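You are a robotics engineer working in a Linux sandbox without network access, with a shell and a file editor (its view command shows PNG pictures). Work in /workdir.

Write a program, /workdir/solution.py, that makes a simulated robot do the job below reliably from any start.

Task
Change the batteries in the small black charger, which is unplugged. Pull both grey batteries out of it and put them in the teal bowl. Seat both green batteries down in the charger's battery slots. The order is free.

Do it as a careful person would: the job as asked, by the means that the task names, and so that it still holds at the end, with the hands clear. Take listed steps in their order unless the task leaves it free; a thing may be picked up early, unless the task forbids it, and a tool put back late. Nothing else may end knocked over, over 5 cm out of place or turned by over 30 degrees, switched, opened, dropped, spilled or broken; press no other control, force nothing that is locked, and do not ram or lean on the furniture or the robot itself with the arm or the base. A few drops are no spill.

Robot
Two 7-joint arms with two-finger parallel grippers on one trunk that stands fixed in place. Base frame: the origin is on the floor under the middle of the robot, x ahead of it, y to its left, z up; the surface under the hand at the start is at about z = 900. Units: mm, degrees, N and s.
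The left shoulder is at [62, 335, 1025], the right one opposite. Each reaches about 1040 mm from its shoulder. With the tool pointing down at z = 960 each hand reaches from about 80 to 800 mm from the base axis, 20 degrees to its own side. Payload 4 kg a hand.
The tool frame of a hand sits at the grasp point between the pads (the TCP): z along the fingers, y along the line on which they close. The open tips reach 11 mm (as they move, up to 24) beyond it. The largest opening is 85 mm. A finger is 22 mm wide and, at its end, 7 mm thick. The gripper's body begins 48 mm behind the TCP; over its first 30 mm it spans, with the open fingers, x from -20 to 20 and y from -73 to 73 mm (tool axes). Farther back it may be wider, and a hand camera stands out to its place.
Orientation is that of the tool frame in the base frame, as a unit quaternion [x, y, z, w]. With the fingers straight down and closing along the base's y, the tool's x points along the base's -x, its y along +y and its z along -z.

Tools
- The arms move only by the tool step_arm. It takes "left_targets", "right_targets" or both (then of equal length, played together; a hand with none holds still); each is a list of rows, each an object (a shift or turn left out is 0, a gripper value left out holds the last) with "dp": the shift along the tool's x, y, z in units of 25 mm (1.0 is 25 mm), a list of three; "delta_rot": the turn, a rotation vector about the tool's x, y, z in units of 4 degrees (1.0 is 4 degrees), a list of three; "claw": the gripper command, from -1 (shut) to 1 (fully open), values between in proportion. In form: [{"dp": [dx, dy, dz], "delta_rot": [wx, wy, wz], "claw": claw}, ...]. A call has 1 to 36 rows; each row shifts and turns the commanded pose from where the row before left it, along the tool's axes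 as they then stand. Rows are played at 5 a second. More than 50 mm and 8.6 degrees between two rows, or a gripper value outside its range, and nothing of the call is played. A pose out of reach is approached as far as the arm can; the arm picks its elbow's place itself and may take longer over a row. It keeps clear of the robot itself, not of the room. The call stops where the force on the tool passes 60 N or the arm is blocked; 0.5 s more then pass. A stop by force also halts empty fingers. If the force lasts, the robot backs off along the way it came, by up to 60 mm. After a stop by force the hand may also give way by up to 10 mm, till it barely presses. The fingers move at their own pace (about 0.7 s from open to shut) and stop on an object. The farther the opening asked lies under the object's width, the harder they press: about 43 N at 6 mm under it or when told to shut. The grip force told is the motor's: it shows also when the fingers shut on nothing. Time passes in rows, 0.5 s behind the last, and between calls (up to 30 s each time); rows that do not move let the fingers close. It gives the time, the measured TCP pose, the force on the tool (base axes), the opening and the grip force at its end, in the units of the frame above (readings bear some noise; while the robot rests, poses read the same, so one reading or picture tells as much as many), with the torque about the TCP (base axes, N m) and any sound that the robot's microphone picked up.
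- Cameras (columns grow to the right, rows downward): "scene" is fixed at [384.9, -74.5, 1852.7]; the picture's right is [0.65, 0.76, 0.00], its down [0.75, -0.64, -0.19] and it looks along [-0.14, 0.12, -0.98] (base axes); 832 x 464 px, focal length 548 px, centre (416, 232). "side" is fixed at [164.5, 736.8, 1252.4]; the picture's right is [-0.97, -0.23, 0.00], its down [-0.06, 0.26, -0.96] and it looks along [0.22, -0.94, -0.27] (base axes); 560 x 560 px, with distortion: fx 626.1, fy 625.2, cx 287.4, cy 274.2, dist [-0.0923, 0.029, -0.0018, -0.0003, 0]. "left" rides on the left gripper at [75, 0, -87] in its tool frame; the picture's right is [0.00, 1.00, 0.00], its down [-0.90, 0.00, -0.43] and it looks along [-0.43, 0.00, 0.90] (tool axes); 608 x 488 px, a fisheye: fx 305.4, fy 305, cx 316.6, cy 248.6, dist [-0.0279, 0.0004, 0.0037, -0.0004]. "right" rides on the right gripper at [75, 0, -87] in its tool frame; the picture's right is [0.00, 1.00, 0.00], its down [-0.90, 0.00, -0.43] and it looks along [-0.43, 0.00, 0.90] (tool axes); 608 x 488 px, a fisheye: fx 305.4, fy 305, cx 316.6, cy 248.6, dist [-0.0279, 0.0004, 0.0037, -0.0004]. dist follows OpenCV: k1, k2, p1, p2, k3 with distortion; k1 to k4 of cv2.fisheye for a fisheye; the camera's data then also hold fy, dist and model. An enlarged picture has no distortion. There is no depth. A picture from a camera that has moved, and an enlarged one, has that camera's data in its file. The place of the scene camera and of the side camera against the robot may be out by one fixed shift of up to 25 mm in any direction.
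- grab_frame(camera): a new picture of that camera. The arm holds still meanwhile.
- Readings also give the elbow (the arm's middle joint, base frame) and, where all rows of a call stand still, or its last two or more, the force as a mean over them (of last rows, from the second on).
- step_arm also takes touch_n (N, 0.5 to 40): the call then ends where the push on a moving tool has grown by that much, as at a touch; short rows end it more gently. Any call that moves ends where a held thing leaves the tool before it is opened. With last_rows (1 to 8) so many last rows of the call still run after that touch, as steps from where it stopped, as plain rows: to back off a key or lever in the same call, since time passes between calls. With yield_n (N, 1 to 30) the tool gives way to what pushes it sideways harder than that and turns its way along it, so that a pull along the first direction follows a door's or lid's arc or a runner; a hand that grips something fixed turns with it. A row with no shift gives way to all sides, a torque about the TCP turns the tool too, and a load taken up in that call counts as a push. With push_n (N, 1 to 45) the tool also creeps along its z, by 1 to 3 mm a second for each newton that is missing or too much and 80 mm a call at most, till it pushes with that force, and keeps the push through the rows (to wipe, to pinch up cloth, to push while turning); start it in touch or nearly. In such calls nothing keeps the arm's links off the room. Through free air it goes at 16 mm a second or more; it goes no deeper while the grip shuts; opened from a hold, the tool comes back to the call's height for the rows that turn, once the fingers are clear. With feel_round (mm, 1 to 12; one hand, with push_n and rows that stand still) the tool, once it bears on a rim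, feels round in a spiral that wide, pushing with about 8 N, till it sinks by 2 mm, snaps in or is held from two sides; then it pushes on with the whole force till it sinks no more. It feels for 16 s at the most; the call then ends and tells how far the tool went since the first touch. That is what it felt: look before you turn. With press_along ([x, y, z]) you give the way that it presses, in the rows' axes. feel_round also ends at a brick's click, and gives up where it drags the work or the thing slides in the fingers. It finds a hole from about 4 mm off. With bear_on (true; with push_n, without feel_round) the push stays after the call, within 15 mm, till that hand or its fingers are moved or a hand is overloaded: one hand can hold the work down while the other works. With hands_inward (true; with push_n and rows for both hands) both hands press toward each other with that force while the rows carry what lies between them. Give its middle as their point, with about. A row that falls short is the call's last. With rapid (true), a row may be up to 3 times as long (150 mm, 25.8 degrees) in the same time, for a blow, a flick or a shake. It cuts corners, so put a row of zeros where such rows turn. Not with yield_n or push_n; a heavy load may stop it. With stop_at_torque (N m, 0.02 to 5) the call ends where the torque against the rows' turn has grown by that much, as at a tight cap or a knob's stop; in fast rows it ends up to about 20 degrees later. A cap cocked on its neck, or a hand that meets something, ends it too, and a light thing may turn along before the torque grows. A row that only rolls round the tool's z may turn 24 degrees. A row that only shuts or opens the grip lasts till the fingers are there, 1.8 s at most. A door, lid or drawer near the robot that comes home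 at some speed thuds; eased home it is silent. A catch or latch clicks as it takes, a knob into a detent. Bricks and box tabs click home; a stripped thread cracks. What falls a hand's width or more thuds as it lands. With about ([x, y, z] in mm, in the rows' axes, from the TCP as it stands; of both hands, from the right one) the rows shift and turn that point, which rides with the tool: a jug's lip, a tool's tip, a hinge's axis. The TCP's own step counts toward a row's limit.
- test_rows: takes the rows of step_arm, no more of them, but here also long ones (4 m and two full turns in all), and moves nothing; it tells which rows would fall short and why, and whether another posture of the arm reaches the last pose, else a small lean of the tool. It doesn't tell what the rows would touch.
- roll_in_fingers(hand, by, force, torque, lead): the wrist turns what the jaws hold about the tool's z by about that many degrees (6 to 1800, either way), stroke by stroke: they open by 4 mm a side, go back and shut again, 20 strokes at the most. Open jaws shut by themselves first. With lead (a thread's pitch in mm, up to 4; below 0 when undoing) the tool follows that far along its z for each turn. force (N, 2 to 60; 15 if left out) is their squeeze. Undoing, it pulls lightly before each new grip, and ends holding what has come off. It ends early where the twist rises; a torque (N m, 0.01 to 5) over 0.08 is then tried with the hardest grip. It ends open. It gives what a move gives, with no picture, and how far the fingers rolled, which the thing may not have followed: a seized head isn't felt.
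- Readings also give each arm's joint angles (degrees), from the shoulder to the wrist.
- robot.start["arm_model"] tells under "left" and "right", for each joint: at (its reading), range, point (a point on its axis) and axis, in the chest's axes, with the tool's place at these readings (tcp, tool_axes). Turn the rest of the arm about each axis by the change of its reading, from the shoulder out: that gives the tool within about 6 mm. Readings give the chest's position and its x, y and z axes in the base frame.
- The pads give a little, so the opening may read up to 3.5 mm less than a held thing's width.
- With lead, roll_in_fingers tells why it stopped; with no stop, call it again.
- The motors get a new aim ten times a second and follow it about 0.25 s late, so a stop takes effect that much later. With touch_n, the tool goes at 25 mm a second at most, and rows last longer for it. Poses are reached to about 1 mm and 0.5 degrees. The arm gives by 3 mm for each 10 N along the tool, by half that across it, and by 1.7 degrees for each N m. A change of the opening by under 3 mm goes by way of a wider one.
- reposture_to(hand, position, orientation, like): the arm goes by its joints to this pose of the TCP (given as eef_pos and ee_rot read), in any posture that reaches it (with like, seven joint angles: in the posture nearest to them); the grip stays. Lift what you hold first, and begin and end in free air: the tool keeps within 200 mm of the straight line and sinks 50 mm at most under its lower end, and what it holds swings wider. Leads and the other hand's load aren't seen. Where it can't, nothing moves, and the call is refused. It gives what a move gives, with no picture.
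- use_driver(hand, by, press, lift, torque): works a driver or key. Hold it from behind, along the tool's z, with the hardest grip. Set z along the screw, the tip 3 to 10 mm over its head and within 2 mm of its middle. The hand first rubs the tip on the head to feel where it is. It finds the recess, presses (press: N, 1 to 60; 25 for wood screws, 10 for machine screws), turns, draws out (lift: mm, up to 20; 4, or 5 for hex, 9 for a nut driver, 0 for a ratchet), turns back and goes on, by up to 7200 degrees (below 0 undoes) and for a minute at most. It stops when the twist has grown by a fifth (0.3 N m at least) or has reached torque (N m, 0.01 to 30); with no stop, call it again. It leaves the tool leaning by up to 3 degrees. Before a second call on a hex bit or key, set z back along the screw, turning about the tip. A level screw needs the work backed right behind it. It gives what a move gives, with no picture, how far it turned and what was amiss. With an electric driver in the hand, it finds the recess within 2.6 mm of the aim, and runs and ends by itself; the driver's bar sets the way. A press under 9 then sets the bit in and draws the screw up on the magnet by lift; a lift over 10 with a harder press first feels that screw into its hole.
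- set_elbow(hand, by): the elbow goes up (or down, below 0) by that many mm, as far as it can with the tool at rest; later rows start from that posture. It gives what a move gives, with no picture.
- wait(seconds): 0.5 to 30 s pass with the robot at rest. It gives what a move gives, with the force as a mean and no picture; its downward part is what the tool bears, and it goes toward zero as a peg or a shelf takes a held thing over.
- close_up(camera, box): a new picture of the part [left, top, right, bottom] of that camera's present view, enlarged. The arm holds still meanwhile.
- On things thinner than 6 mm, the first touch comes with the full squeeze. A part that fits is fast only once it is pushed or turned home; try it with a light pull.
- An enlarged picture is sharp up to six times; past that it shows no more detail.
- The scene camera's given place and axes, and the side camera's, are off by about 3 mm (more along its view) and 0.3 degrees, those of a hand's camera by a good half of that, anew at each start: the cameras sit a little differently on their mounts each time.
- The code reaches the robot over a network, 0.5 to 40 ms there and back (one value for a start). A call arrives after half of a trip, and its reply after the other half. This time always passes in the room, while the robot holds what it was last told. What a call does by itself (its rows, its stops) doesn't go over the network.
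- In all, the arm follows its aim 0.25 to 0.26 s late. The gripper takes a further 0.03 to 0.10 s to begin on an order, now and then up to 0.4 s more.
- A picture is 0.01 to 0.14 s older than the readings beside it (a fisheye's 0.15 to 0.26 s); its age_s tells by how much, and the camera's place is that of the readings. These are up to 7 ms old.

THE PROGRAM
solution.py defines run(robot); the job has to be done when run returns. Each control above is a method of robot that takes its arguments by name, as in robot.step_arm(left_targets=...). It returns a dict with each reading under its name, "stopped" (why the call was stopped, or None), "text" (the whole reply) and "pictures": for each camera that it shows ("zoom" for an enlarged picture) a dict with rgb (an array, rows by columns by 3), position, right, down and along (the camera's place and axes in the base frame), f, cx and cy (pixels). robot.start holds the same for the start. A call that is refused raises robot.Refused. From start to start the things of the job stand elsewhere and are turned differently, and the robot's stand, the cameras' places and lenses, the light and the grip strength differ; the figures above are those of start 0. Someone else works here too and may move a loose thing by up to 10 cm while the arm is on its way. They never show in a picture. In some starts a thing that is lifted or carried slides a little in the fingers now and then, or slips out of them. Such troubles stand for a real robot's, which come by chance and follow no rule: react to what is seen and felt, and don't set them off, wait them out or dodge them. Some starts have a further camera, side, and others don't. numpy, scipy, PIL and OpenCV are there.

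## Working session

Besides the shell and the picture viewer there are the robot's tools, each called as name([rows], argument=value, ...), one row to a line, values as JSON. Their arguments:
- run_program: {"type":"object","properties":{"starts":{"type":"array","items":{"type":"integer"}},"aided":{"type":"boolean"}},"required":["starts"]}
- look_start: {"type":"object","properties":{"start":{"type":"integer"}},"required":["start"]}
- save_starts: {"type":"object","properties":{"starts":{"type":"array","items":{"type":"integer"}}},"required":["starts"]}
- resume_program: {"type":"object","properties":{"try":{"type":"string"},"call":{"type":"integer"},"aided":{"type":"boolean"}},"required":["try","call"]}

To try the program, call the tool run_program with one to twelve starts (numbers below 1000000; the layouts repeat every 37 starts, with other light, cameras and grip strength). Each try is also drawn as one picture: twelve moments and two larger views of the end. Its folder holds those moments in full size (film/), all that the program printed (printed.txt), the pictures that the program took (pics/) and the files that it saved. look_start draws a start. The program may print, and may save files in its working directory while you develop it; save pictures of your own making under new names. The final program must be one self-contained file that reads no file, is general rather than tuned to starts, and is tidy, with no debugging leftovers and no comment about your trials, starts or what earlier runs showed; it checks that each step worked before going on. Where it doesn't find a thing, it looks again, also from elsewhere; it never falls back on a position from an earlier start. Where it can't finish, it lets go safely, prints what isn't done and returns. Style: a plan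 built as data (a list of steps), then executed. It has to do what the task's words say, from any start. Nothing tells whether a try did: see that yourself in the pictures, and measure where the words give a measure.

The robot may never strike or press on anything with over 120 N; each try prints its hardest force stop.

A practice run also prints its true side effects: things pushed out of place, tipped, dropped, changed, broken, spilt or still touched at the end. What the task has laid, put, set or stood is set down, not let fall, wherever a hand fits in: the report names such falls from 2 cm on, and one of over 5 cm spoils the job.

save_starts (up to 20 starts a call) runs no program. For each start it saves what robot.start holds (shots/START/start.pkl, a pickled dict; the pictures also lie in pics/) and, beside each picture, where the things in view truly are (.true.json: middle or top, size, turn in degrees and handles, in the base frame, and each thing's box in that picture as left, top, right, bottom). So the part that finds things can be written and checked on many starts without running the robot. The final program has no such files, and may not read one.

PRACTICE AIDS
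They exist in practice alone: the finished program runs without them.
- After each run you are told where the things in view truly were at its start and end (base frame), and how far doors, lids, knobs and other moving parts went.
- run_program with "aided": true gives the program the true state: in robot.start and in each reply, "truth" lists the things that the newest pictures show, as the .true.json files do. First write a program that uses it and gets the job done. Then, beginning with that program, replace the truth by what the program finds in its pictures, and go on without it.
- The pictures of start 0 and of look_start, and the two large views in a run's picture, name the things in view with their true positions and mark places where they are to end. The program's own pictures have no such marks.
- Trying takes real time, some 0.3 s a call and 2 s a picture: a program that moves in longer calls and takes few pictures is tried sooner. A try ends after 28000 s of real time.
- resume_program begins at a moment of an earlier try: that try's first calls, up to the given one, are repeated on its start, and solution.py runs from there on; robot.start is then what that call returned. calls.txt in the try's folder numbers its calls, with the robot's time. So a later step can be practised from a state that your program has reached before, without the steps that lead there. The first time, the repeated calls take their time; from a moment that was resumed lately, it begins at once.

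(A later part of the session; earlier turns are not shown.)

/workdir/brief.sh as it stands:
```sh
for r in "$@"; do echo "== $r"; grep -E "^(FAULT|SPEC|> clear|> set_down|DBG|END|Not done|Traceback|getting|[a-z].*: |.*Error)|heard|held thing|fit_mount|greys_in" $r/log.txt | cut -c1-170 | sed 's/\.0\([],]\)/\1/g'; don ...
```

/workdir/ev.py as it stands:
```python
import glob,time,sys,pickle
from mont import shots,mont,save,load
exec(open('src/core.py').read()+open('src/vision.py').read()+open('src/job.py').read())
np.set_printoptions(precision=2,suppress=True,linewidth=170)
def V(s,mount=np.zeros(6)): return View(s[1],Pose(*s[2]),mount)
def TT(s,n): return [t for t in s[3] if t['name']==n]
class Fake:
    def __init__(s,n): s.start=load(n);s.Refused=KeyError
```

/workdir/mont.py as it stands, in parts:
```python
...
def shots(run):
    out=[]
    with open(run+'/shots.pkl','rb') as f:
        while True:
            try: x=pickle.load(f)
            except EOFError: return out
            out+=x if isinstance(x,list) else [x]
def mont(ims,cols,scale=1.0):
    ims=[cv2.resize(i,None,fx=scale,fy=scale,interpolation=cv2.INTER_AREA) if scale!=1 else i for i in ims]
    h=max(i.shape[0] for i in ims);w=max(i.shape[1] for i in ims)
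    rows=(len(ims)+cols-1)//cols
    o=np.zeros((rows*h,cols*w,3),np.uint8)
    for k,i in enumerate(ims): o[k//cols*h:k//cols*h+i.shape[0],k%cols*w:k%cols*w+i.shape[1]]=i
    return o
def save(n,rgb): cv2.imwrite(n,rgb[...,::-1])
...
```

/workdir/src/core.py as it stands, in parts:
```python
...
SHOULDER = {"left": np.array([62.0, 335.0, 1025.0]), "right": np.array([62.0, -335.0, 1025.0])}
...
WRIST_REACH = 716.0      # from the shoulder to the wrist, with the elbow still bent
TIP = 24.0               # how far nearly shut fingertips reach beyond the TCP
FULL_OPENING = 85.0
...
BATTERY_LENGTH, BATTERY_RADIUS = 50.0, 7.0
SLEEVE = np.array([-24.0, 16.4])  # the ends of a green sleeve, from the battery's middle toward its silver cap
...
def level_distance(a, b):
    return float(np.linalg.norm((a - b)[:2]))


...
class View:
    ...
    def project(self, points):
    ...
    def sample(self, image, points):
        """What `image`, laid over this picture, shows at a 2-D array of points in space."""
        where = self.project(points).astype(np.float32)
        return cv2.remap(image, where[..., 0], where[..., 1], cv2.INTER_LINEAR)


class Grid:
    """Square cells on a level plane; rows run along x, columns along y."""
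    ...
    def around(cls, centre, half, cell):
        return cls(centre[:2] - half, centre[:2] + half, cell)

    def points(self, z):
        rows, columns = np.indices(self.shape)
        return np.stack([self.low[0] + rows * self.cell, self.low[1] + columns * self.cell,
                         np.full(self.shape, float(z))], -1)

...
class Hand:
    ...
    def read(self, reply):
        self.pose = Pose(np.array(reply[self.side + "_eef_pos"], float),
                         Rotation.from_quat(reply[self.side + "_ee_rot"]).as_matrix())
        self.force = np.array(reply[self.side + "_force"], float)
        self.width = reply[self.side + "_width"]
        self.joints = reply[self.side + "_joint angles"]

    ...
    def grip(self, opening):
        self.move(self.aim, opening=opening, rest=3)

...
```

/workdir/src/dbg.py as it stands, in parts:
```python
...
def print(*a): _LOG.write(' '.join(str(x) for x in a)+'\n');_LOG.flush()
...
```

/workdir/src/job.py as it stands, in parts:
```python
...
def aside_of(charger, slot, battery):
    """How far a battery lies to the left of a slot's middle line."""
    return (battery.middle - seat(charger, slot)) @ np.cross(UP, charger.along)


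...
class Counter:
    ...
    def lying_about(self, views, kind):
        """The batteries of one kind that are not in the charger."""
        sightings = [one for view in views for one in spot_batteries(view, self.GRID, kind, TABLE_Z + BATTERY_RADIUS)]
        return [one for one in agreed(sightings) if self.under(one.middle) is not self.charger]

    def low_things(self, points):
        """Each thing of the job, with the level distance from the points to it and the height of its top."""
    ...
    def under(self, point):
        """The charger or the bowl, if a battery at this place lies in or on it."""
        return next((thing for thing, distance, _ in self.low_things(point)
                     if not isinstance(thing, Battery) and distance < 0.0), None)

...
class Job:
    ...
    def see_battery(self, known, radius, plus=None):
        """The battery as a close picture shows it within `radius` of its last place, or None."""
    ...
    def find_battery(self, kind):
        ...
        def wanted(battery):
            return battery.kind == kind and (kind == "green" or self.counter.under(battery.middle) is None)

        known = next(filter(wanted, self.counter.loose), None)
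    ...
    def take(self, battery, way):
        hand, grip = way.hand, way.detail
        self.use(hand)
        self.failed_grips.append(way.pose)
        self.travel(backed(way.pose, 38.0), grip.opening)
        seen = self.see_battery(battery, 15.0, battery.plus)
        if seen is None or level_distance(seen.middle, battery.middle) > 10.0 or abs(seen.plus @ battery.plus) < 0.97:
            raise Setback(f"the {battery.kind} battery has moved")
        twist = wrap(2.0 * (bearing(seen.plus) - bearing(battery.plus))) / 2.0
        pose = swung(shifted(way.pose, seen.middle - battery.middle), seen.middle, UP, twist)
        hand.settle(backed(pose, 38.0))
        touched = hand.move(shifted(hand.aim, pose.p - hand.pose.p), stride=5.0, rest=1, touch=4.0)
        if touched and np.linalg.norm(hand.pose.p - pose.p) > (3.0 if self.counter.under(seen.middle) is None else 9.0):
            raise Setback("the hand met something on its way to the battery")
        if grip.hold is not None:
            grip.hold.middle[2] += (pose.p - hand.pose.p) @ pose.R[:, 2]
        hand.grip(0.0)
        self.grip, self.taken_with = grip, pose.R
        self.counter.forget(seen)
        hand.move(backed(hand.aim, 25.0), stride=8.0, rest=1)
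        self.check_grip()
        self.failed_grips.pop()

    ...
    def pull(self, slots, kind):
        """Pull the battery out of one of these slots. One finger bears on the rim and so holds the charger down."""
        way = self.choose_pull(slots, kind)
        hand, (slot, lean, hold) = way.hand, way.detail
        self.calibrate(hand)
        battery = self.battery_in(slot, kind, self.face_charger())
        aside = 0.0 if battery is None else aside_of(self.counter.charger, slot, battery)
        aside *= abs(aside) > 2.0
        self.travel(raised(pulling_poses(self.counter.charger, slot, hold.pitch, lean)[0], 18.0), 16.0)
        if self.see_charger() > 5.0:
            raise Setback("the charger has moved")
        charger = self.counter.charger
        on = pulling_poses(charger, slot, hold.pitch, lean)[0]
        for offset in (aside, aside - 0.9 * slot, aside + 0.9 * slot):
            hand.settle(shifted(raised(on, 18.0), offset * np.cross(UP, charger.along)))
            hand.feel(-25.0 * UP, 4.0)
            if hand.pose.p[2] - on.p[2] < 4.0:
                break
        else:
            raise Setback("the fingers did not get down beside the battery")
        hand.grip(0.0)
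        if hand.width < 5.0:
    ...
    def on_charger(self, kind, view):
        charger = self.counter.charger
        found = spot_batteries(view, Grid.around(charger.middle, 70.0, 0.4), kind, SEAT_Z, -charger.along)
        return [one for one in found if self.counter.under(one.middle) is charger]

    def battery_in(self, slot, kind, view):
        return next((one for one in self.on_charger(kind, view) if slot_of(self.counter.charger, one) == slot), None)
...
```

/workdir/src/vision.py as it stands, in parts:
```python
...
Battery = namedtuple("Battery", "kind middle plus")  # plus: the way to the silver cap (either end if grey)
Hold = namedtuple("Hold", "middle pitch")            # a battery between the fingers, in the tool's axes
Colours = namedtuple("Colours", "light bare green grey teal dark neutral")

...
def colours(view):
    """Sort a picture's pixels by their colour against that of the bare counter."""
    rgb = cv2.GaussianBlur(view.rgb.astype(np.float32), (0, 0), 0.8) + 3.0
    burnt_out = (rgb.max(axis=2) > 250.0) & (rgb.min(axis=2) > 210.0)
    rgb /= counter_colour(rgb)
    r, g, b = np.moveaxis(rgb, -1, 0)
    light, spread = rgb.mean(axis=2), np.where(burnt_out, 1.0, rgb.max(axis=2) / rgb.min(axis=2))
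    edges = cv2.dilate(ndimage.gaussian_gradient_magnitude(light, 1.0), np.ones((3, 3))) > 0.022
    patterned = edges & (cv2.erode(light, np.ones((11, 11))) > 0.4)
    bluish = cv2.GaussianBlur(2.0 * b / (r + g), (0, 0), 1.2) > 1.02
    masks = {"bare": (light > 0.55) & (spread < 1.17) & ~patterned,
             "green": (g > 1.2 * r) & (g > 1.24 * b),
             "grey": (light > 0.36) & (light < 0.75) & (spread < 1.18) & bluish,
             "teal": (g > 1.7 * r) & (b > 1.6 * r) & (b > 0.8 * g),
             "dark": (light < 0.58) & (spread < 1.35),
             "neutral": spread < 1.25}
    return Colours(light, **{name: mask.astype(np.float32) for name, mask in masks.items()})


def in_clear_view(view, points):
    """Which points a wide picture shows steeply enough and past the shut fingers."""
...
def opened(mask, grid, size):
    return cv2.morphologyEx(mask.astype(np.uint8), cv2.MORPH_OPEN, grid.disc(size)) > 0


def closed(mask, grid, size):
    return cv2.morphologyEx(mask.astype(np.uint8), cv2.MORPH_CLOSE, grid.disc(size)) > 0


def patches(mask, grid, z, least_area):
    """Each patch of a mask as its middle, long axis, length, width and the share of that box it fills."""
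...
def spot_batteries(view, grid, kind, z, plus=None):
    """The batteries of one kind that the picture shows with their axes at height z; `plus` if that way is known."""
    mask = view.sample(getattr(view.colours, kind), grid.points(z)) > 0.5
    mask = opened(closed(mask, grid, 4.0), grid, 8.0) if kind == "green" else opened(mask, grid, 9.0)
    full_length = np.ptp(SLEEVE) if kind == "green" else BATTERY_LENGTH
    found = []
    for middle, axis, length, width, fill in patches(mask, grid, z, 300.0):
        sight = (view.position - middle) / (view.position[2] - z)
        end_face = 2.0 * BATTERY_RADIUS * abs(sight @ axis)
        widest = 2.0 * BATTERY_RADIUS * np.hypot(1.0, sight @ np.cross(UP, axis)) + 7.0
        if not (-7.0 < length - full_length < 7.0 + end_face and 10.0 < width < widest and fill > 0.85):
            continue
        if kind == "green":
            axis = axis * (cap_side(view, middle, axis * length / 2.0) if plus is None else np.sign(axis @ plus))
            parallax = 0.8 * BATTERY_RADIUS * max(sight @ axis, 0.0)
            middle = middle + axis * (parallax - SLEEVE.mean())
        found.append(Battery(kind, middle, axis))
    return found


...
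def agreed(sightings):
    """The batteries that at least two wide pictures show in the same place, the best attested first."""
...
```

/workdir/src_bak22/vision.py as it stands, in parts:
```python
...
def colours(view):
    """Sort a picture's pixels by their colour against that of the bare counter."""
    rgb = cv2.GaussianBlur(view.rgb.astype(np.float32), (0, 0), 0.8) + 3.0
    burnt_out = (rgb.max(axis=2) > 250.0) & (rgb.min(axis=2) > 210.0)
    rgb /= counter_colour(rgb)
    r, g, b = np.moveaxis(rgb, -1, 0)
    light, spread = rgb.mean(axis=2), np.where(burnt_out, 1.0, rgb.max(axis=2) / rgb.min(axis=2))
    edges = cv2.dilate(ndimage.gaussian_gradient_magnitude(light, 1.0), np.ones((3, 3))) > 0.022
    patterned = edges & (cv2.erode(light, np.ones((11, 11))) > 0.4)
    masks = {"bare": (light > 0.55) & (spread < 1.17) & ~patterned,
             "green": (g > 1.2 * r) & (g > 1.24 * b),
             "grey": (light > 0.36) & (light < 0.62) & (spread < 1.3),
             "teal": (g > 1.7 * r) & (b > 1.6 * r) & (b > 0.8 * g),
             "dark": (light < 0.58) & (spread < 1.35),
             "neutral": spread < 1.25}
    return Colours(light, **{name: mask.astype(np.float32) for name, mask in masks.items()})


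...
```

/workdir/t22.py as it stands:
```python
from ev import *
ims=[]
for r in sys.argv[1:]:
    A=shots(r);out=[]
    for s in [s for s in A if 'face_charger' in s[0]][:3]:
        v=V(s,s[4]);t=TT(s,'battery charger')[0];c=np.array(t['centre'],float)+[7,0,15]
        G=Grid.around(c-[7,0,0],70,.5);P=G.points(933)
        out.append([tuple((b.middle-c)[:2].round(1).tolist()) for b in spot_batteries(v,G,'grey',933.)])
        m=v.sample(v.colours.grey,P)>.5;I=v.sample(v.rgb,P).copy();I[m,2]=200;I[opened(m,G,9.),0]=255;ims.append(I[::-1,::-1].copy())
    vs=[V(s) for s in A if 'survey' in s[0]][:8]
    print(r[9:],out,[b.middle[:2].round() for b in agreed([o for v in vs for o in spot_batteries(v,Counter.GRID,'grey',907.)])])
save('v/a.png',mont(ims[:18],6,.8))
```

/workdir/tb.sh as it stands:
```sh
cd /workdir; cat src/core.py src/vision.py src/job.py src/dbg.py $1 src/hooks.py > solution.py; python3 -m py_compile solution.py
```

View /workdir/v/a.png

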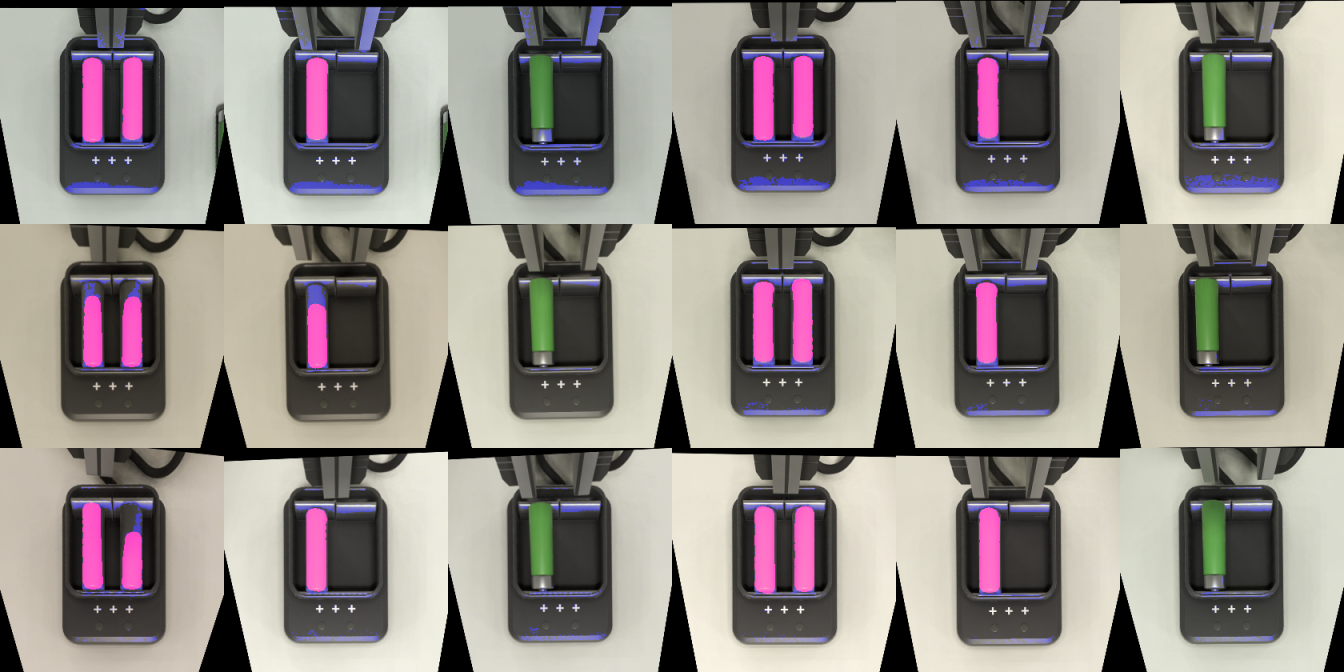

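```bash
cd /workdir; python3 - <<'EOF'
p='src/vision.py';s=open(p).read()
def rep(a,b):
    global s
    assert s.count(a)==1,(s.count(a),a)
    s=s.replace(a,b)
rep('''             "grey": (light > 0.36) & (light < 0.75) & (spread < 1.18) & bluish,
''','''             "grey": (light > 0.36) & (light < 0.62) & (spread < 1.3),
             "blue_grey": (light > 0.36) & (light < 0.75) & (spread < 1.18) & bluish,
''')
rep('"light bare green grey teal dark neutral"','"light bare green grey blue_grey teal dark neutral"')
rep('''    """The batteries of one kind that the picture shows with their axes at height z; `plus` if that way is known."""
    mask = view.sample(getattr(view.colours, kind), grid.points(z)) > 0.5
    mask = opened(closed(mask, grid, 4.0), grid, 8.0) if kind == "green" else opened(mask, grid, 9.0)
    full_length = np.ptp(SLEEVE) if kind == "green" else BATTERY_LENGTH
    found = []
    for middle, axis, length, width, fill in patches(mask, grid, z, 300.0):
''','''    """The batteries of one kind that the picture shows with their axes at height z; `plus` if that way is known.

    In most lights a grey battery is bluer than the shadows round it; where it is not, its lightness has to do.
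    """
    def outlines(colour):
        mask = view.sample(getattr(view.colours, colour), grid.points(z)) > 0.5
        return patches(opened(closed(mask, grid, 4.0), grid, 8.0), grid, z, 300.0)

    shapes = outlines("green") if kind == "green" else [*outlines("blue_grey"), *outlines("grey")]
    full_length = np.ptp(SLEEVE) if kind == "green" else BATTERY_LENGTH
    found = []
    for middle, axis, length, width, fill in shapes:
''')
rep('''        found.append(Battery(kind, middle, axis))
''','''        if all(level_distance(middle, other.middle) > 8.0 for other in found):
            found.append(Battery(kind, middle, axis))
''')
open(p,'w').write(s)
EOF
cat > t30.py <<'EOF'
from ev import *
for r in sys.argv[1:]:
    A=shots(r);res={}
    for i,s in enumerate(A):
        T=[t for t in TT(s,'spent battery') if t['centre'][2]<909]
        if not T or not('survey' in s[0] or 'see_battery' in s[0]): continue
        c=np.array(T[0]['centre'],float);v=V(s,s[4]);wide='survey' in s[0]
        if wide and not in_clear_view(v,c[None,None])[0,0]: continue
        px=v.project(c)
        if not wide and not(100<px[0]<508 and 100<px[1]<508): continue
        key=('wide' if wide else s[0][:4],tuple(int(x) for x in c[:2].round(-1)))
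        if len(res.get(key,[]))>=16: continue
        f=[level_distance(b.middle,c) for b in spot_batteries(v,Grid.around(c,80,2. if wide else .5),'grey',907.)]
        res.setdefault(key,[]).append(round(min(f),1) if f else None)
    for k,x in res.items(): print(r[9:],k,x)
EOF
python3 -W ignore t30.py runs/026_start93 runs/026_start94 runs/026_start96;  python3 -W ignore t22.py runs/021_start5* runs/021_start7* runs/020_start4[367] runs/024_start8[1-7]
```

```text
start93 ('wide', (460, -10)) [2.8, 2.4, 1.0, 2.5, 1.5, 2.2, 1.2, 1.3, 3.0, 2.5, 2.2, 2.9, 2.6, 1.5, 4.1, 0.8]
start93 ('find', (460, -10)) [1.1, 1.1, 1.2, 1.0, 0.9, 1.0, 0.8, 0.9, 0.8, 1.0, 1.2, 1.0, 0.7, 0.7, 1.0, 0.8]
start93 ('take', (460, -10)) [None, 4.4]
start94 ('wide', (510, 50)) [4.2, 2.5, 2.0, 4.1, 2.6, 3.6, 2.7, 0.3, 6.6, 3.6, 0.8, 1.2, 0.4, 4.5, 3.6, 1.6]
start94 ('find', (510, 50)) [1.1, 2.0, 1.3, 0.9, 0.9, 2.0, 1.1, 1.7, 1.9, 1.4, 0.9, 2.4, 1.1, 1.4, 2.0, 1.5]
start94 ('take', (510, 50)) [None, None, 0.5]
start96 ('wide', (530, -80)) [1.5, 1.1, 3.0, None, 78.7, 71.7, None, 1.4, 1.8, 1.6, None, 0.8, 3.4, 3.5, 2.1, 0.8]
start96 ('find', (530, -80)) [1.3, None, 5.0, None, 3.2]
start96 ('take', (530, -80)) [None]
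start50 [[], [], []] [array([611.,  11.]), array([ 605., -163.])]
start54 [[(0.1, -12.2), (0.1, 12.5)], [(-0.1, 12.2)], [(-52.9, 1.0)]] [array([569.,  16.]), array([781., 568.]), array([716.,  40.])]
start55 [[(-6.2, -12.9), (-5.1, 11.9)], [(-2.2, 11.6)], []] [array([654.,  21.]), array([833., 569.]), array([655.,  47.])]
start58 [[(-0.3, -11.7), (0.5, 12.7)], [(-0.3, 13.1)], [(-53.0, 3.9)]] [array([532.,  30.])]
start70 [[(-0.0, 12.1)], [(-1.6, 12.0)], []] []
start71 [[(-1.7, -13.0), (-1.1, 11.8)], [(-1.7, 11.3)], []] [array([658., -44.])]
start74 [[(1.5, -13.0), (1.8, 11.8)], [(-0.6, 12.0)], []] [array([533.,  25.]), array([789., 571.])]
start43 [[(-1.0, -12.2), (-0.7, 12.8)], [(-0.8, 12.4)], []] [array([658.,  16.])]
start46 [[(-0.5, 11.9), (0.6, -13.3)], [(0.2, -13.3), (1.0, 11.9)], [(2.4, 12.3)]] [array([722.,  37.]), array([826., 328.]), array([565.,  28.])]
start47 [[(-0.0, -11.9), (0.1, 12.9)], [(0.2, 12.4)], []] [array([533.,  29.])]
start81 [[(-1.1, -13.6), (-0.1, 11.3)], [(-1.2, 11.3)], []] [array([568.,  12.]), array([558., 374.]), array([722.,  36.]), array([819., 573.])]
start82 [[(-2.7, -13.1), (-1.9, 12.1)], [(-0.6, 12.1)], []] [array([816.,  41.]), array([838., 568.])]
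start86 [[(0.7, 13.4)], [(-0.5, 12.1)], []] []
start87 [[(-0.6, -12.0), (-0.1, 12.9)], [(-0.6, 12.7)], []] [array([607.,  11.]), array([531.,  31.]), array([604.,  38.])]
```

```bash
cd /workdir; python3 - <<'EOF'
p='src/vision.py';s=open(p).read()
def rep(a,b):
    global s
    assert s.count(a)==1,(s.count(a),a)
    s=s.replace(a,b)
rep('''    def outlines(colour):
        mask = view.sample(getattr(view.colours, colour), grid.points(z)) > 0.5
        return patches(opened(closed(mask, grid, 4.0), grid, 8.0), grid, z, 300.0)

    shapes = outlines("green") if kind == "green" else [*outlines("blue_grey"), *outlines("grey")]
''','''    def outlines(colour, gap):
        mask = view.sample(getattr(view.colours, colour), grid.points(z)) > 0.5
        return patches(opened(closed(mask, grid, gap), grid, 8.0), grid, z, 300.0)

    shapes = outlines("green", 4.0) if kind == "green" else [*outlines("blue_grey", 0.0), *outlines("grey", 4.0)]
''')
open(p,'w').write(s)
p='src/core.py';s=open(p).read()
rep('''TIP = 24.0 ''','''WORK_RADIUS = 730.0      # how far from a shoulder a thing on the counter can be taken
TIP = 24.0 ''')
open(p,'w').write(s)
p='src/job.py';s=open(p).read()
rep('''        """The batteries of one kind that are not in the charger."""''','''        """The batteries of one kind that are within reach and not in the charger."""''')
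rep('''        return [one for one in agreed(sightings) if self.under(one.middle) is not self.charger]
''','''        return [one for one in agreed(sightings) if self.under(one.middle) is not self.charger
                and any(level_distance(one.middle, shoulder) < WORK_RADIUS for shoulder in SHOULDER.values())]
''')
rep('''            return battery.kind == kind and (kind == "green" or self.counter.under(battery.middle) is None)
''','''            base = self.counter.under(battery.middle)
            return battery.kind == kind and (base is None or (kind == "green" and base is self.counter.bowl))
''')
rep('''        seen = self.see_battery(battery, 15.0, battery.plus)
''','''        # A grey battery is hard to tell from the hand's shadow, and needs no exact grip.
        seen = self.see_battery(battery, 15.0, battery.plus) if battery.kind == "green" else battery
''')
rep('''        aside = 0.0 if battery is None else aside_of(self.counter.charger, slot, battery)
        aside *= abs(aside) > 2.0
''','''        aside = 0.0 if battery is None else aside_of(self.counter.charger, slot, battery)
''')
rep('''(aside, aside - 0.9 * slot, aside + 0.9 * slot):''','''[aside] * bool(abs(aside) > 2.5) + [0.0, -0.9 * slot, 0.9 * slot]:''')
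rep('''        return [one for one in found if self.counter.under(one.middle) is charger]
''','''        return [one for one in found if self.counter.under(one.middle) is charger
                and level_distance(one.middle, charger.middle) < 45.0]
''')
open(p,'w').write(s)
EOF
python3 -W ignore t30.py runs/026_start93 runs/026_start94 runs/026_start96 | cut -c1-140;  python3 -W ignore t22.py runs/021_start5* runs/021_start7* runs/024_start8[1-7] | cut -c1-100; sh tb.sh x2.py
```

```text
start93 ('wide', (460, -10)) [2.8, 2.4, 1.0, 2.5, 1.5, 2.2, 1.2, 1.3, 3.0, 2.5, 2.2, 2.9, 2.6, 1.5, 4.1, 0.8]
start93 ('find', (460, -10)) [1.2, 1.1, 1.4, 0.9, 0.9, 0.9, 0.9, 0.9, 1.1, 1.2, 1.2, 1.3, 0.7, 0.9, 1.0, 1.0]
start93 ('take', (460, -10)) [None, 4.0]
start94 ('wide', (510, 50)) [4.2, 2.5, 2.0, 4.1, 2.6, 3.6, 2.7, 0.3, 6.6, 3.6, 0.8, 1.2, 0.4, 4.5, 3.6, 1.6]
start94 ('find', (510, 50)) [0.9, 2.0, 1.3, 1.0, 0.9, 2.0, 1.0, 1.7, 1.9, 1.3, 0.7, 2.4, 1.0, 1.5, 2.0, 1.5]
start94 ('take', (510, 50)) [None, None, 0.5]
start96 ('wide', (530, -80)) [1.5, 1.1, 3.3, None, 78.7, 71.7, None, 1.4, 2.5, 1.0, None, 0.8, 4.2, 3.5, 2.2, 1.0]
start96 ('find', (530, -80)) [1.7, None, 3.1, None, 1.3]
start96 ('take', (530, -80)) [None]
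start50 [[(0.1, 12.0), (0.8, -13.2)], [(0.9, 11.7)], []] [array([606.,  44.]), array([608.,  10.]), 
start54 [[(1.0, 12.5), (2.1, -12.2)], [(1.1, 12.3)], [(-52.9, 1.0)]] [array([568.,  16.]), array([78
start55 [[(-5.1, -12.9), (-4.8, 11.8)], [(-3.9, 11.7)], []] [array([654.,  17.]), array([655.,  43.]
start58 [[(2.4, -11.8), (1.5, 12.7)], [(1.1, 13.1)], [(-53.0, 3.9)]] [array([532.,  30.])]
start70 [[(0.9, 12.2)], [(-1.0, 12.0)], []] []
start71 [[(-1.3, 11.8), (-0.4, -13.1)], [(-1.5, 11.3)], []] [array([658., -44.]), array([658., -20.]
start74 [[(3.0, -13.1), (3.0, 11.8)], [(1.0, 12.0)], []] [array([607.,  10.]), array([607.,  34.]), 
start81 [[(-0.2, 11.3), (0.7, -13.6)], [(-1.3, 11.2)], []] [array([567.,  13.]), array([558., 374.])
start82 [[(-1.6, -13.0), (-0.7, 12.1)], [(-1.1, 12.1)], []] [array([816.,  41.]), array([838., 568.]
start86 [[(1.8, 13.5)], [(-0.3, 12.1)], []] []
start87 [[(1.2, -12.0), (1.0, 12.9)], [(-0.6, 12.7)], []] [array([607.,  14.]), array([531.,  31.]),
```

run_program(starts=[93,94,96,97], aided=true)

```text
start 93: the program ran to its end; ended at 1248 s after 738 calls; force stops 0; side effects: none; picture: runs/027_start93/film.png
truly, at the start (base frame, mm): spent battery middle [587.0, 18.0, 932.0], turned 90.0 degrees; teal baby bowl middle [566.0, -127.0, 921.0], turned 45.0 degrees; spent battery middle [587.0, 42.0, 932.0], turned 90.0 degrees; rechargeable battery middle [332.0, 271.0, 907.0], turned 90.0 degrees; battery charger bay top [587.0, 30.0, 921.0], turned -90.0 degrees; rechargeable battery middle [477.0, 182.0, 907.0], turned 90.0 degrees; empty drink can middle [400.0, -270.0, 957.0], turned 90.0 degrees; battery charger right contact spring middle [615.0, 17.0, 928.0], slid to 0.9 (shut 0.0, open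 4.0); battery charger middle [580.0, 30.0, 916.0], turned -90.0 degrees; battery charger left contact spring middle [615.0, 43.0, 928.0], slid to 0.9 (shut 0.0, open 4.0); battery charger cord middle [674.0, 14.0, 922.0]; can crusher lever middle [588.0, -450.0, 1153.0], turned to 50.0 degrees (shut -8.0, open 50.0); battery charger plug middle [760.0, 30.0, 921.0], turned -90.0 degrees; iron heat dial middle [640.0, 285.0, 979.0], turned to 0.0 degrees (shut 0.0, open 270.0); dog unit drawer middle [491.0, -321.0, 756.0], slid to 0.0 (shut 0.0, open 400.0)
truly, at the end (base frame, mm): spent battery middle [564.0, -111.0, 924.0], turned 90.0 degrees; teal baby bowl middle [566.0, -125.0, 921.0], turned 44.0 degrees; spent battery middle [565.0, -112.0, 911.0], turned 90.0 degrees; rechargeable battery middle [584.0, 19.0, 931.0], turned -90.0 degrees; battery charger bay top [584.0, 30.0, 921.0], turned -90.0 degrees; rechargeable battery middle [584.0, 44.0, 931.0], turned 89.0 degrees; empty drink can middle [400.0, -270.0, 957.0], turned 90.0 degrees; can crusher lever middle [588.0, -450.0, 1153.0], turned to 50.0 degrees (shut -8.0, open 50.0); face flannel middle [604.0, 499.0, 901.0]; iron heat dial middle [640.0, 285.0, 979.0], turned to 0.0 degrees (shut 0.0, open 270.0)
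truly, parts that move: battery charger right contact spring slides from 0 (shut) to 4 (open) mm: 0.9 at the start, -0 to 1.5 on the way, 1.5 at the end; battery charger left contact spring slides from 0 (shut) to 4 (open) mm: 0.9 at the start, -0 to 1.4 on the way, 1.3 at the end; can crusher lever turns from -8 (shut) to 50 (open) degrees: 50 at the start, 50 to 50 on the way, 50 at the end; iron heat dial turns from 0 (shut) to 270 (open) degrees: 0 at the start, 0 to 0 on the way, 0 at the end; dog unit drawer slides from 0 (shut) to 400 (open) mm: 0 at the start, 0 to 0 on the way, 0 at the end; nappy unit top drawer slides from 0 (shut) to 400 (open) mm: 0 at the start, 0 to 0 on the way, 0 at the end; nappy unit second drawer slides from 0 (shut) to 400 (open) mm: 0 at the start, 0 to 0 on the way, 0 at the end

start 94: the program ran to its end; ended at 350 s after 216 calls; force stops 0; side effects: none; picture: runs/027_start94/film.png
truly, at the start (base frame, mm): spent battery middle [637.0, 18.0, 932.0], turned 90.0 degrees; teal baby bowl middle [405.0, 75.0, 921.0], turned -3.0 degrees; spent battery middle [637.0, 42.0, 932.0], turned 90.0 degrees; rechargeable battery middle [368.0, 177.0, 907.0], turned 90.0 degrees; battery charger bay top [637.0, 30.0, 921.0], turned -90.0 degrees; rechargeable battery middle [540.0, 223.0, 907.0], turned 90.0 degrees; empty drink can middle [450.0, -270.0, 957.0], turned 90.0 degrees; battery charger middle [630.0, 30.0, 916.0], turned -90.0 degrees; battery charger right contact spring middle [665.0, 17.0, 928.0], slid to 0.9 (shut 0.0, open 4.0); battery charger left contact spring middle [665.0, 43.0, 928.0], slid to 0.9 (shut 0.0, open 4.0)
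truly, at the end (base frame, mm): spent battery middle [405.0, 96.0, 911.0], turned -92.0 degrees; teal baby bowl middle [405.0, 76.0, 921.0], turned -3.0 degrees; spent battery middle [405.0, 54.0, 911.0], turned -92.0 degrees; rechargeable battery middle [636.0, 20.0, 931.0], turned -90.0 degrees; battery charger bay top [636.0, 31.0, 921.0], turned -89.0 degrees; rechargeable battery middle [635.0, 44.0, 931.0], turned -89.0 degrees; empty drink can middle [450.0, -270.0, 957.0], turned 90.0 degrees; can crusher lever middle [638.0, -450.0, 1153.0], turned to 50.0 degrees (shut -8.0, open 50.0)
truly, parts that move: battery charger right contact spring slides from 0 (shut) to 4 (open) mm: 0.9 at the start, -0 to 1.4 on the way, 1.4 at the end; battery charger left contact spring slides from 0 (shut) to 4 (open) mm: 0.9 at the start, -0 to 1.4 on the way, 1.4 at the end; can crusher lever turns from -8 (shut) to 50 (open) degrees: 50 at the start, 50 to 50 on the way, 50 at the end; iron heat dial turns from 0 (shut) to 270 (open) degrees: 0 at the start, 0 to 0 on the way, 0 at the end; nappy unit top drawer slides from 0 (shut) to 400 (open) mm: 0 at the start, 0 to 0 on the way, 0 at the end; dog unit drawer slides from 0 (shut) to 400 (open) mm: 0 at the start, 0 to 0 on the way, 0 at the end; nappy unit second drawer slides from 0 (shut) to 400 (open) mm: 0 at the start, 0 to 0 on the way, 0 at the end

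start 96: the program ran to its end; ended at 381 s after 240 calls; force stops 0; side effects: none; picture: runs/027_start96/film.png
truly, at the start (base frame, mm): spent battery middle [587.0, -32.0, 932.0], turned 90.0 degrees; teal baby bowl middle [430.0, -77.0, 921.0], turned 139.0 degrees; spent battery middle [587.0, -8.0, 932.0], turned 90.0 degrees; rechargeable battery middle [336.0, 274.0, 907.0], turned 90.0 degrees; battery charger bay top [587.0, -20.0, 921.0], turned -90.0 degrees; rechargeable battery middle [309.0, -140.0, 907.0], turned 90.0 degrees; empty drink can middle [400.0, -320.0, 957.0], turned 90.0 degrees; battery charger middle [580.0, -20.0, 916.0], turned -90.0 degrees; battery charger right contact spring middle [615.0, -33.0, 928.0], slid to 0.9 (shut 0.0, open 4.0); battery charger left contact spring middle [615.0, -7.0, 928.0], slid to 0.9 (shut 0.0, open 4.0); iron heat dial middle [640.0, 235.0, 979.0], turned to 0.0 degrees (shut 0.0, open 270.0); battery charger cord middle [674.0, -36.0, 922.0]; iron middle [640.0, 250.0, 976.0], turned -90.0 degrees; can crusher lever middle [588.0, -500.0, 1153.0], turned to 50.0 degrees (shut -8.0, open 50.0)
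truly, at the end (base frame, mm): spent battery middle [427.0, -84.0, 911.0], turned -92.0 degrees; teal baby bowl middle [430.0, -77.0, 921.0], turned 139.0 degrees; spent battery middle [428.0, -63.0, 911.0], turned 90.0 degrees; rechargeable battery middle [585.0, -7.0, 931.0], turned -90.0 degrees; battery charger bay top [586.0, -17.0, 921.0], turned -90.0 degrees; rechargeable battery middle [585.0, -28.0, 931.0], turned -90.0 degrees; empty drink can middle [400.0, -320.0, 957.0], turned 90.0 degrees; can crusher lever middle [588.0, -500.0, 1153.0], turned to 50.0 degrees (shut -8.0, open 50.0); hand brush middle [360.0, 810.0, 939.0], turned -90.0 degrees; face flannel middle [604.0, 449.0, 901.0]; iron heat dial middle [640.0, 235.0, 979.0], turned to 0.0 degrees (shut 0.0, open 270.0)
truly, parts that move: battery charger right contact spring slides from 0 (shut) to 4 (open) mm: 0.9 at the start, -0 to 1.4 on the way, 1.4 at the end; battery charger left contact spring slides from 0 (shut) to 4 (open) mm: 0.9 at the start, -0 to 1.4 on the way, 1.3 at the end; iron heat dial turns from 0 (shut) to 270 (open) degrees: 0 at the start, 0 to 0 on the way, 0 at the end; can crusher lever turns from -8 (shut) to 50 (open) degrees: 50 at the start, 50 to 50 on the way, 50 at the end; nappy unit top drawer slides from 0 (shut) to 400 (open) mm: 0 at the start, 0 to 0 on the way, 0 at the end; dog unit drawer slides from 0 (shut) to 400 (open) mm: 0 at the start, 0 to 0 on the way, 0 at the end; nappy unit second drawer slides from 0 (shut) to 400 (open) mm: 0 at the start, 0 to 0 on the way, 0 at the end

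start 97: the program ran to its end; ended at 391 s after 236 calls; force stops 0; side effects: none; picture: runs/027_start97/film.png
truly, at the start (base frame, mm): spent battery middle [587.0, 18.0, 932.0], turned 90.0 degrees; teal baby bowl middle [620.0, -285.0, 921.0], turned -142.0 degrees; spent battery middle [587.0, 42.0, 932.0], turned 90.0 degrees; rechargeable battery middle [442.0, 348.0, 907.0], turned 90.0 degrees; battery charger bay top [587.0, 30.0, 921.0], turned -90.0 degrees; rechargeable battery middle [387.0, 34.0, 907.0], turned 90.0 degrees; empty drink can middle [400.0, -270.0, 957.0], turned 90.0 degrees; iron heat dial middle [640.0, 285.0, 979.0], turned to 0.0 degrees (shut 0.0, open 270.0); battery charger middle [580.0, 30.0, 916.0], turned -90.0 degrees; battery charger right contact spring middle [615.0, 17.0, 928.0], slid to 0.9 (shut 0.0, open 4.0); battery charger left contact spring middle [615.0, 43.0, 928.0], slid to 0.9 (shut 0.0, open 4.0); can crusher lever middle [588.0, -450.0, 1153.0], turned to 50.0 degrees (shut -8.0, open 50.0); iron middle [640.0, 300.0, 976.0], turned -90.0 degrees; battery charger cord middle [674.0, 14.0, 922.0]
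truly, at the end (base frame, mm): spent battery middle [614.0, -303.0, 911.0], turned 73.0 degrees; teal baby bowl middle [620.0, -285.0, 921.0], turned -142.0 degrees; spent battery middle [621.0, -271.0, 911.0], turned 74.0 degrees; rechargeable battery middle [585.0, 44.0, 931.0], turned -91.0 degrees; battery charger bay top [585.0, 32.0, 921.0], turned -91.0 degrees; rechargeable battery middle [584.0, 19.0, 931.0], turned -91.0 degrees; empty drink can middle [400.0, -270.0, 957.0], turned 90.0 degrees; can crusher lever middle [588.0, -450.0, 1153.0], turned to 50.0 degrees (shut -8.0, open 50.0); face flannel middle [604.0, 499.0, 901.0]; iron heat dial middle [640.0, 285.0, 979.0], turned to 0.0 degrees (shut 0.0, open 270.0)
truly, parts that move: iron heat dial turns from 0 (shut) to 270 (open) degrees: 0 at the start, 0 to 0 on the way, 0 at the end; battery charger right contact spring slides from 0 (shut) to 4 (open) mm: 0.9 at the start, -0 to 1.4 on the way, 1.4 at the end; battery charger left contact spring slides from 0 (shut) to 4 (open) mm: 0.9 at the start, -0 to 1.5 on the way, 1.4 at the end; can crusher lever turns from -8 (shut) to 50 (open) degrees: 50 at the start, 50 to 50 on the way, 50 at the end; nappy unit top drawer slides from 0 (shut) to 400 (open) mm: 0 at the start, 0 to 0 on the way, 0 at the end; dog unit drawer slides from 0 (shut) to 400 (open) mm: 0 at the start, 0 to 0 on the way, 0 at the end
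```

```bash
cd /workdir; sh brief.sh runs/027_start9[467] | grep -v "fit_mount" | cut -c1-130; f=runs/027_start93/log.txt; grep -n -E "FAULT|> see_battery|> choose_grip|> clear|> set_down|> spot_held|greys_in|shot .*see_battery|^see|^seat|^pull|^gett" $f | cut -c1-150 | sed 's/\.0\([],]\)/\1/g' | head -52
```

```text
== runs/027_start94
SPEC [('put_in_bowl', 1, 0.5), ('lay_in', 1, 0.3)]
FAULT drop in put_in_bowl 1 row 6 of 13
pull the first grey battery out and put it in the bowl: the right hand did not arrive (the held thing left the tool)
> clear_charger {-1: None, 1: 'grey'}
> greys_in_bowl 1.11
> greys_in_bowl 2.12
> set_down [492, 160, 907]
FAULT drop in lay_in 1 row 8 of 27
seat a green battery in the left slot: the left hand did not arrive (the held thing left the tool)
> clear_charger {-1: None, 1: None}
> greys_in_bowl 2.16
END calls 216 shots 66 cpu 39 t 349.8
== runs/027_start96
SPEC [('put_in_bowl', 1, 0.5), ('lay_in', 1, 0.3)]
FAULT drop in put_in_bowl 1 row 5 of 10
pull the first grey battery out and put it in the bowl: the right hand did not arrive (the held thing left the tool)
> clear_charger {-1: None, 1: 'grey'}
> greys_in_bowl 0.96
> greys_in_bowl 2.02
FAULT drop in lay_in 1 row 8 of 29
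seat a green battery in the left slot: the right hand did not arrive (the held thing left the tool)
> clear_charger {-1: None, 1: None}
seat a green battery in the left slot: the charger is not where it was
> set_down [324, -8, 907]
> clear_charger {-1: None, 1: None}
> greys_in_bowl 2.02
END calls 240 shots 77 cpu 47 t 381.1
== runs/027_start97
SPEC [('pull', 3, 1.0), ('lay_in', 2, 1.0)]
FAULT drop in pull 3 row 6 of 6
pull the first grey battery out and put it in the bowl: the right hand did not arrive (the held thing left the tool)
> clear_charger {-1: 'grey', 1: 'grey'}
pull the first grey battery out and put it in the bowl: the fingers did not get down beside the battery
pull the first grey battery out and put it in the bowl: the fingers did not get down beside the battery
> greys_in_bowl 2.14
FAULT drop in lay_in 2 row 6 of 6
seat a green battery in the left slot: the left hand did not arrive (the held thing left the tool)
> clear_charger {-1: None, 1: 'green'}
> set_down [468, 40, 907]
> greys_in_bowl 2.14
END calls 236 shots 71 cpu 43 t 391.2
46:FAULT drop in pull 2 row 5 of 9
49:pull the first grey battery out and put it in the bowl: the right hand did not arrive (the held thing left the tool)
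55:> set_down [468, -8, 907]
79:> clear_charger {-1: 'grey', 1: 'grey'}
92:pull the first grey battery out and put it in the bowl: the slot is empty
136:> greys_in_bowl 1.02
139:  shot 37 find_battery see_battery
140:> see_battery (grey,[467.32, -6.37, 907],[-1, -0, 0])
141:> choose_grip Way(0,right,[475.3  -6.3 927.5],y0,(26.00,14.00,([8, 0, 20.47],0.00)))
160:> greys_in_bowl 1.27
162:see both grey batteries in the bowl: no loose grey battery is to be seen
184:> clear_charger {-1: None, 1: None}
191:> greys_in_bowl 1.32
194:  shot 52 find_battery see_battery
195:> see_battery None
197:  shot 53 find_battery see_battery
198:> see_battery None
200:  shot 54 find_battery see_battery
201:> see_battery None
202:see both grey batteries in the bowl: the grey battery is not where it was
209:> greys_in_bowl 1.28
211:see both grey batteries in the bowl: no loose grey battery is to be seen
233:> clear_charger {-1: None, 1: None}
240:> greys_in_bowl 1.27
243:  shot 68 find_battery see_battery
244:> see_battery None
246:  shot 69 find_battery see_battery
247:> see_battery None
249:  shot 70 find_battery see_battery
250:> see_battery None
251:see both grey batteries in the bowl: the grey battery is not where it was
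255:  shot 71 find_battery see_battery
256:> see_battery (green,[476.39, 182.26, 907],[1, -0, -0])
257:> choose_grip Way(2.4,left,[465.5 182.3 927.4],y180,(26.00,14.00,([7.92, 0, 21.76],8.00)))
259:  shot 72 take see_battery
260:> see_battery (green,[476.83, 182.74, 907],[1, 0.01, -0])
265:FAULT drop in lay_in 1 row 26 of 26
268:seat a green battery in the left slot: the left hand did not arrive (the held thing left the tool)
290:> clear_charger {-1: None, 1: 'green'}
312:> set_down [468, 16, 907]
314:  shot 85 find_battery see_battery
315:> see_battery (green,[475.33, 15.44, 907],[-1, 0.01, 0])
316:> choose_grip Way(0,left,[483.3  15.4 927.5],y-0,(26.00,14.00,([8, 0, 20.47],0.00)))
318:  shot 86 take see_battery
319:> see_battery (green,[475.62, 15.4, 907],[-1, 0.01, 0])
327:> spot_held ([6.7, 0, 21.11],-0.33)
331:> spot_held ([7.06, 0, 21.02],-0.05)
351:  shot 90 find_battery see_battery
352:> see_battery (green,[331.64, 270.76, 907],[1, 0, 0])
353:> choose_grip Way(0,left,[323.6 270.8 927.5],y180,(26.00,14.00,([8, 0, 20.47],0.00)))
355:  shot 91 take see_battery
356:> see_battery (green,[331.42, 271.48, 907],[1, 0, -0])
```

```bash
cd /workdir; f=runs/027_start93/log.txt; sed -n '148,160p;265,267p;291,345p' $f | grep -v "^  shot" | sed 's/yaw-\?0\.[0-9] //; s/  */ /g; s/, /,/g; s/ F\[[^]]*\]//; s/lean\[ */[/; s/\.0\([],]\)/\1/g; s/ J\[[^]]*\]//' | cut -c1-170 | grep -E "\||>"; grep -n "shot .*count_greys" $f | head -5
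```

```text
> see_bowl [566,-123.5,904]
 #119 t206.5 r n10 [572.1,-110.8,950.9] [0.1 0.2] w13.6 | sp(563,-111,931)y90t15
 #120 t208.3 r n15 [573.1,-110.7,944.6] [0.1 0.2] w13.6 TOUCH | sp(564,-111,924)y90t15
> see_bowl [566.5,-124.5,904]
> greys_in_bowl 1.27
 #203 t334.5 l n28 [593.7,42,1006.1] [0.3 -7.1] w21.6 | gr(594,44,937)y135t104
> choose_pull Way(2,left,[586.4 41.5 951.4],y1,(1,-5.00,([0,0,20.5],0.00)))
 #225 t372.3 l n16 [605.3,30.9,997.4] [-0. 0.1] w0.0 | Sl0.0 Sr0.0 ch(579,30,916)y-89t0
> see_charger ([585.7,30.2,931],[1,0.01,-0])
> battery_in (green,[597.11,44.2,931],[-1,-0.04,0])
> see_charger ([585.69,30.63,931],[1,0.01,-0])
 #230 t378.7 l n14 [586,39.9,949.2] [5. 0.1] w16.2 TOUCH | ch(580,30,916)y-89t0 gr(595,42,937)y135t104
 #231 t380.2 l n4 [586,39.9,949.3] [5. 0.1] w13.5 | gr(594,41,937)y136t104
 #233 t383.5 l n9 [586.5,45.7,953.6] [-13.1 -0.2] w13.5 | gr(595,43,942)y117t122
 #234 t385.3 l n6 [586.8,46.9,974.3] [-13.1 -0.1] w13.5 | gr(595,44,962)y117t122
> see_charger ([586.18,30.36,931],[1,0.01,-0])
 #236 t388.7 l n10 [468,14.5,943.2] [4.9 0.1] w13.5 | gr(476,16,931)y136t104
 #237 t391.5 l n17 [468.7,13.7,925.3] [4.9 0.1] w13.5 TOUCH | gr(477,15,913)y136t104
 #238 t392.9 l n4 [468.7,13.7,925.3] [4.9 0.1] w17.5 | gr(475,15,907)y90t105
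> set_down [468,16,907]
> see_battery (green,[475.33,15.44,907],[-1,0.01,0])
> choose_grip Way(0,left,[483.3 15.4 927.5],y-0,(26.00,14.00,([8,0,20.47],0.00)))
> see_battery (green,[475.62,15.4,907],[-1,0.01,0])
 #246 t402.5 l n4 [481.6,15,927.9] [0. -0.] w13.6 | gr(475,15,907)y89t105
 #247 t404.1 l n5 [483.2,15.3,952.8] [0. -0.] w13.6 | gr(476,15,932)y89t105
 #248 t406.4 l n9 [587.6,42.6,1007.3] [0.2 -15.2] w13.6 | gr(587,43,985)y134t105
> see_charger ([586.55,31.04,931],[1,0.01,-0])
> spot_held ([6.7,0,21.11],-0.33)
 #250 t408.7 l n6 [589,43.2,975.4] [0.2 -15.2] w13.6 | gr(588,43,953)y134t105
> see_charger ([586.74,30.81,931],[1,0.01,-0])
> spot_held ([7.06,0,21.02],-0.05)
 #253 t411.0 l n2 [589.9,42.9,975.2] [0.2 -15.2] w13.6 | gr(589,43,953)y134t105
 #254 t413.6 l n13 [590.2,42.5,958.8] [0.2 -15.1] w13.6 TOUCH | gr(589,42,937)y134t105
 #255 t415.4 l n6 [584.6,43.2,958.8] [0.2 -15.2] w13.6 | ch(578,30,916)y-90t0 gr(584,43,937)y134t105
 #256 t416.9 l n4 [584.6,43.2,958.7] [0.2 -15.2] w17.5 | gr(584,43,935)y125t105
> see_charger ([584.55,30.84,931],[1,0.01,-0])
> battery_in (green,[586.31,43.91,931],[-1,-0.03,0])
 #261 t424.9 l n19 [592.4,43.3,961.5] [0. -0.2] w0.2 TOUCH | Sl1.4 gr(584,44,931)y90t95
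> press -0.47
135:  shot 36 gather_greys count_greys
159:  shot 40 gather_greys count_greys
190:  shot 51 gather_greys count_greys
208:  shot 56 gather_greys count_greys
239:  shot 67 gather_greys count_greys
```

```bash
cd /workdir; python3 - <<'EOF'
from ev import *
A=shots('runs/027_start93')
idx=[36,40,51]+[i for i,s in enumerate(A) if 'face_charger' in s[0]][-1:]
save('v/a.png',mont([cv2.resize(A[i][1]['rgb'],(320,320),interpolation=cv2.INTER_AREA) for i in idx],4))
EOF
```

```text
(no output)
```

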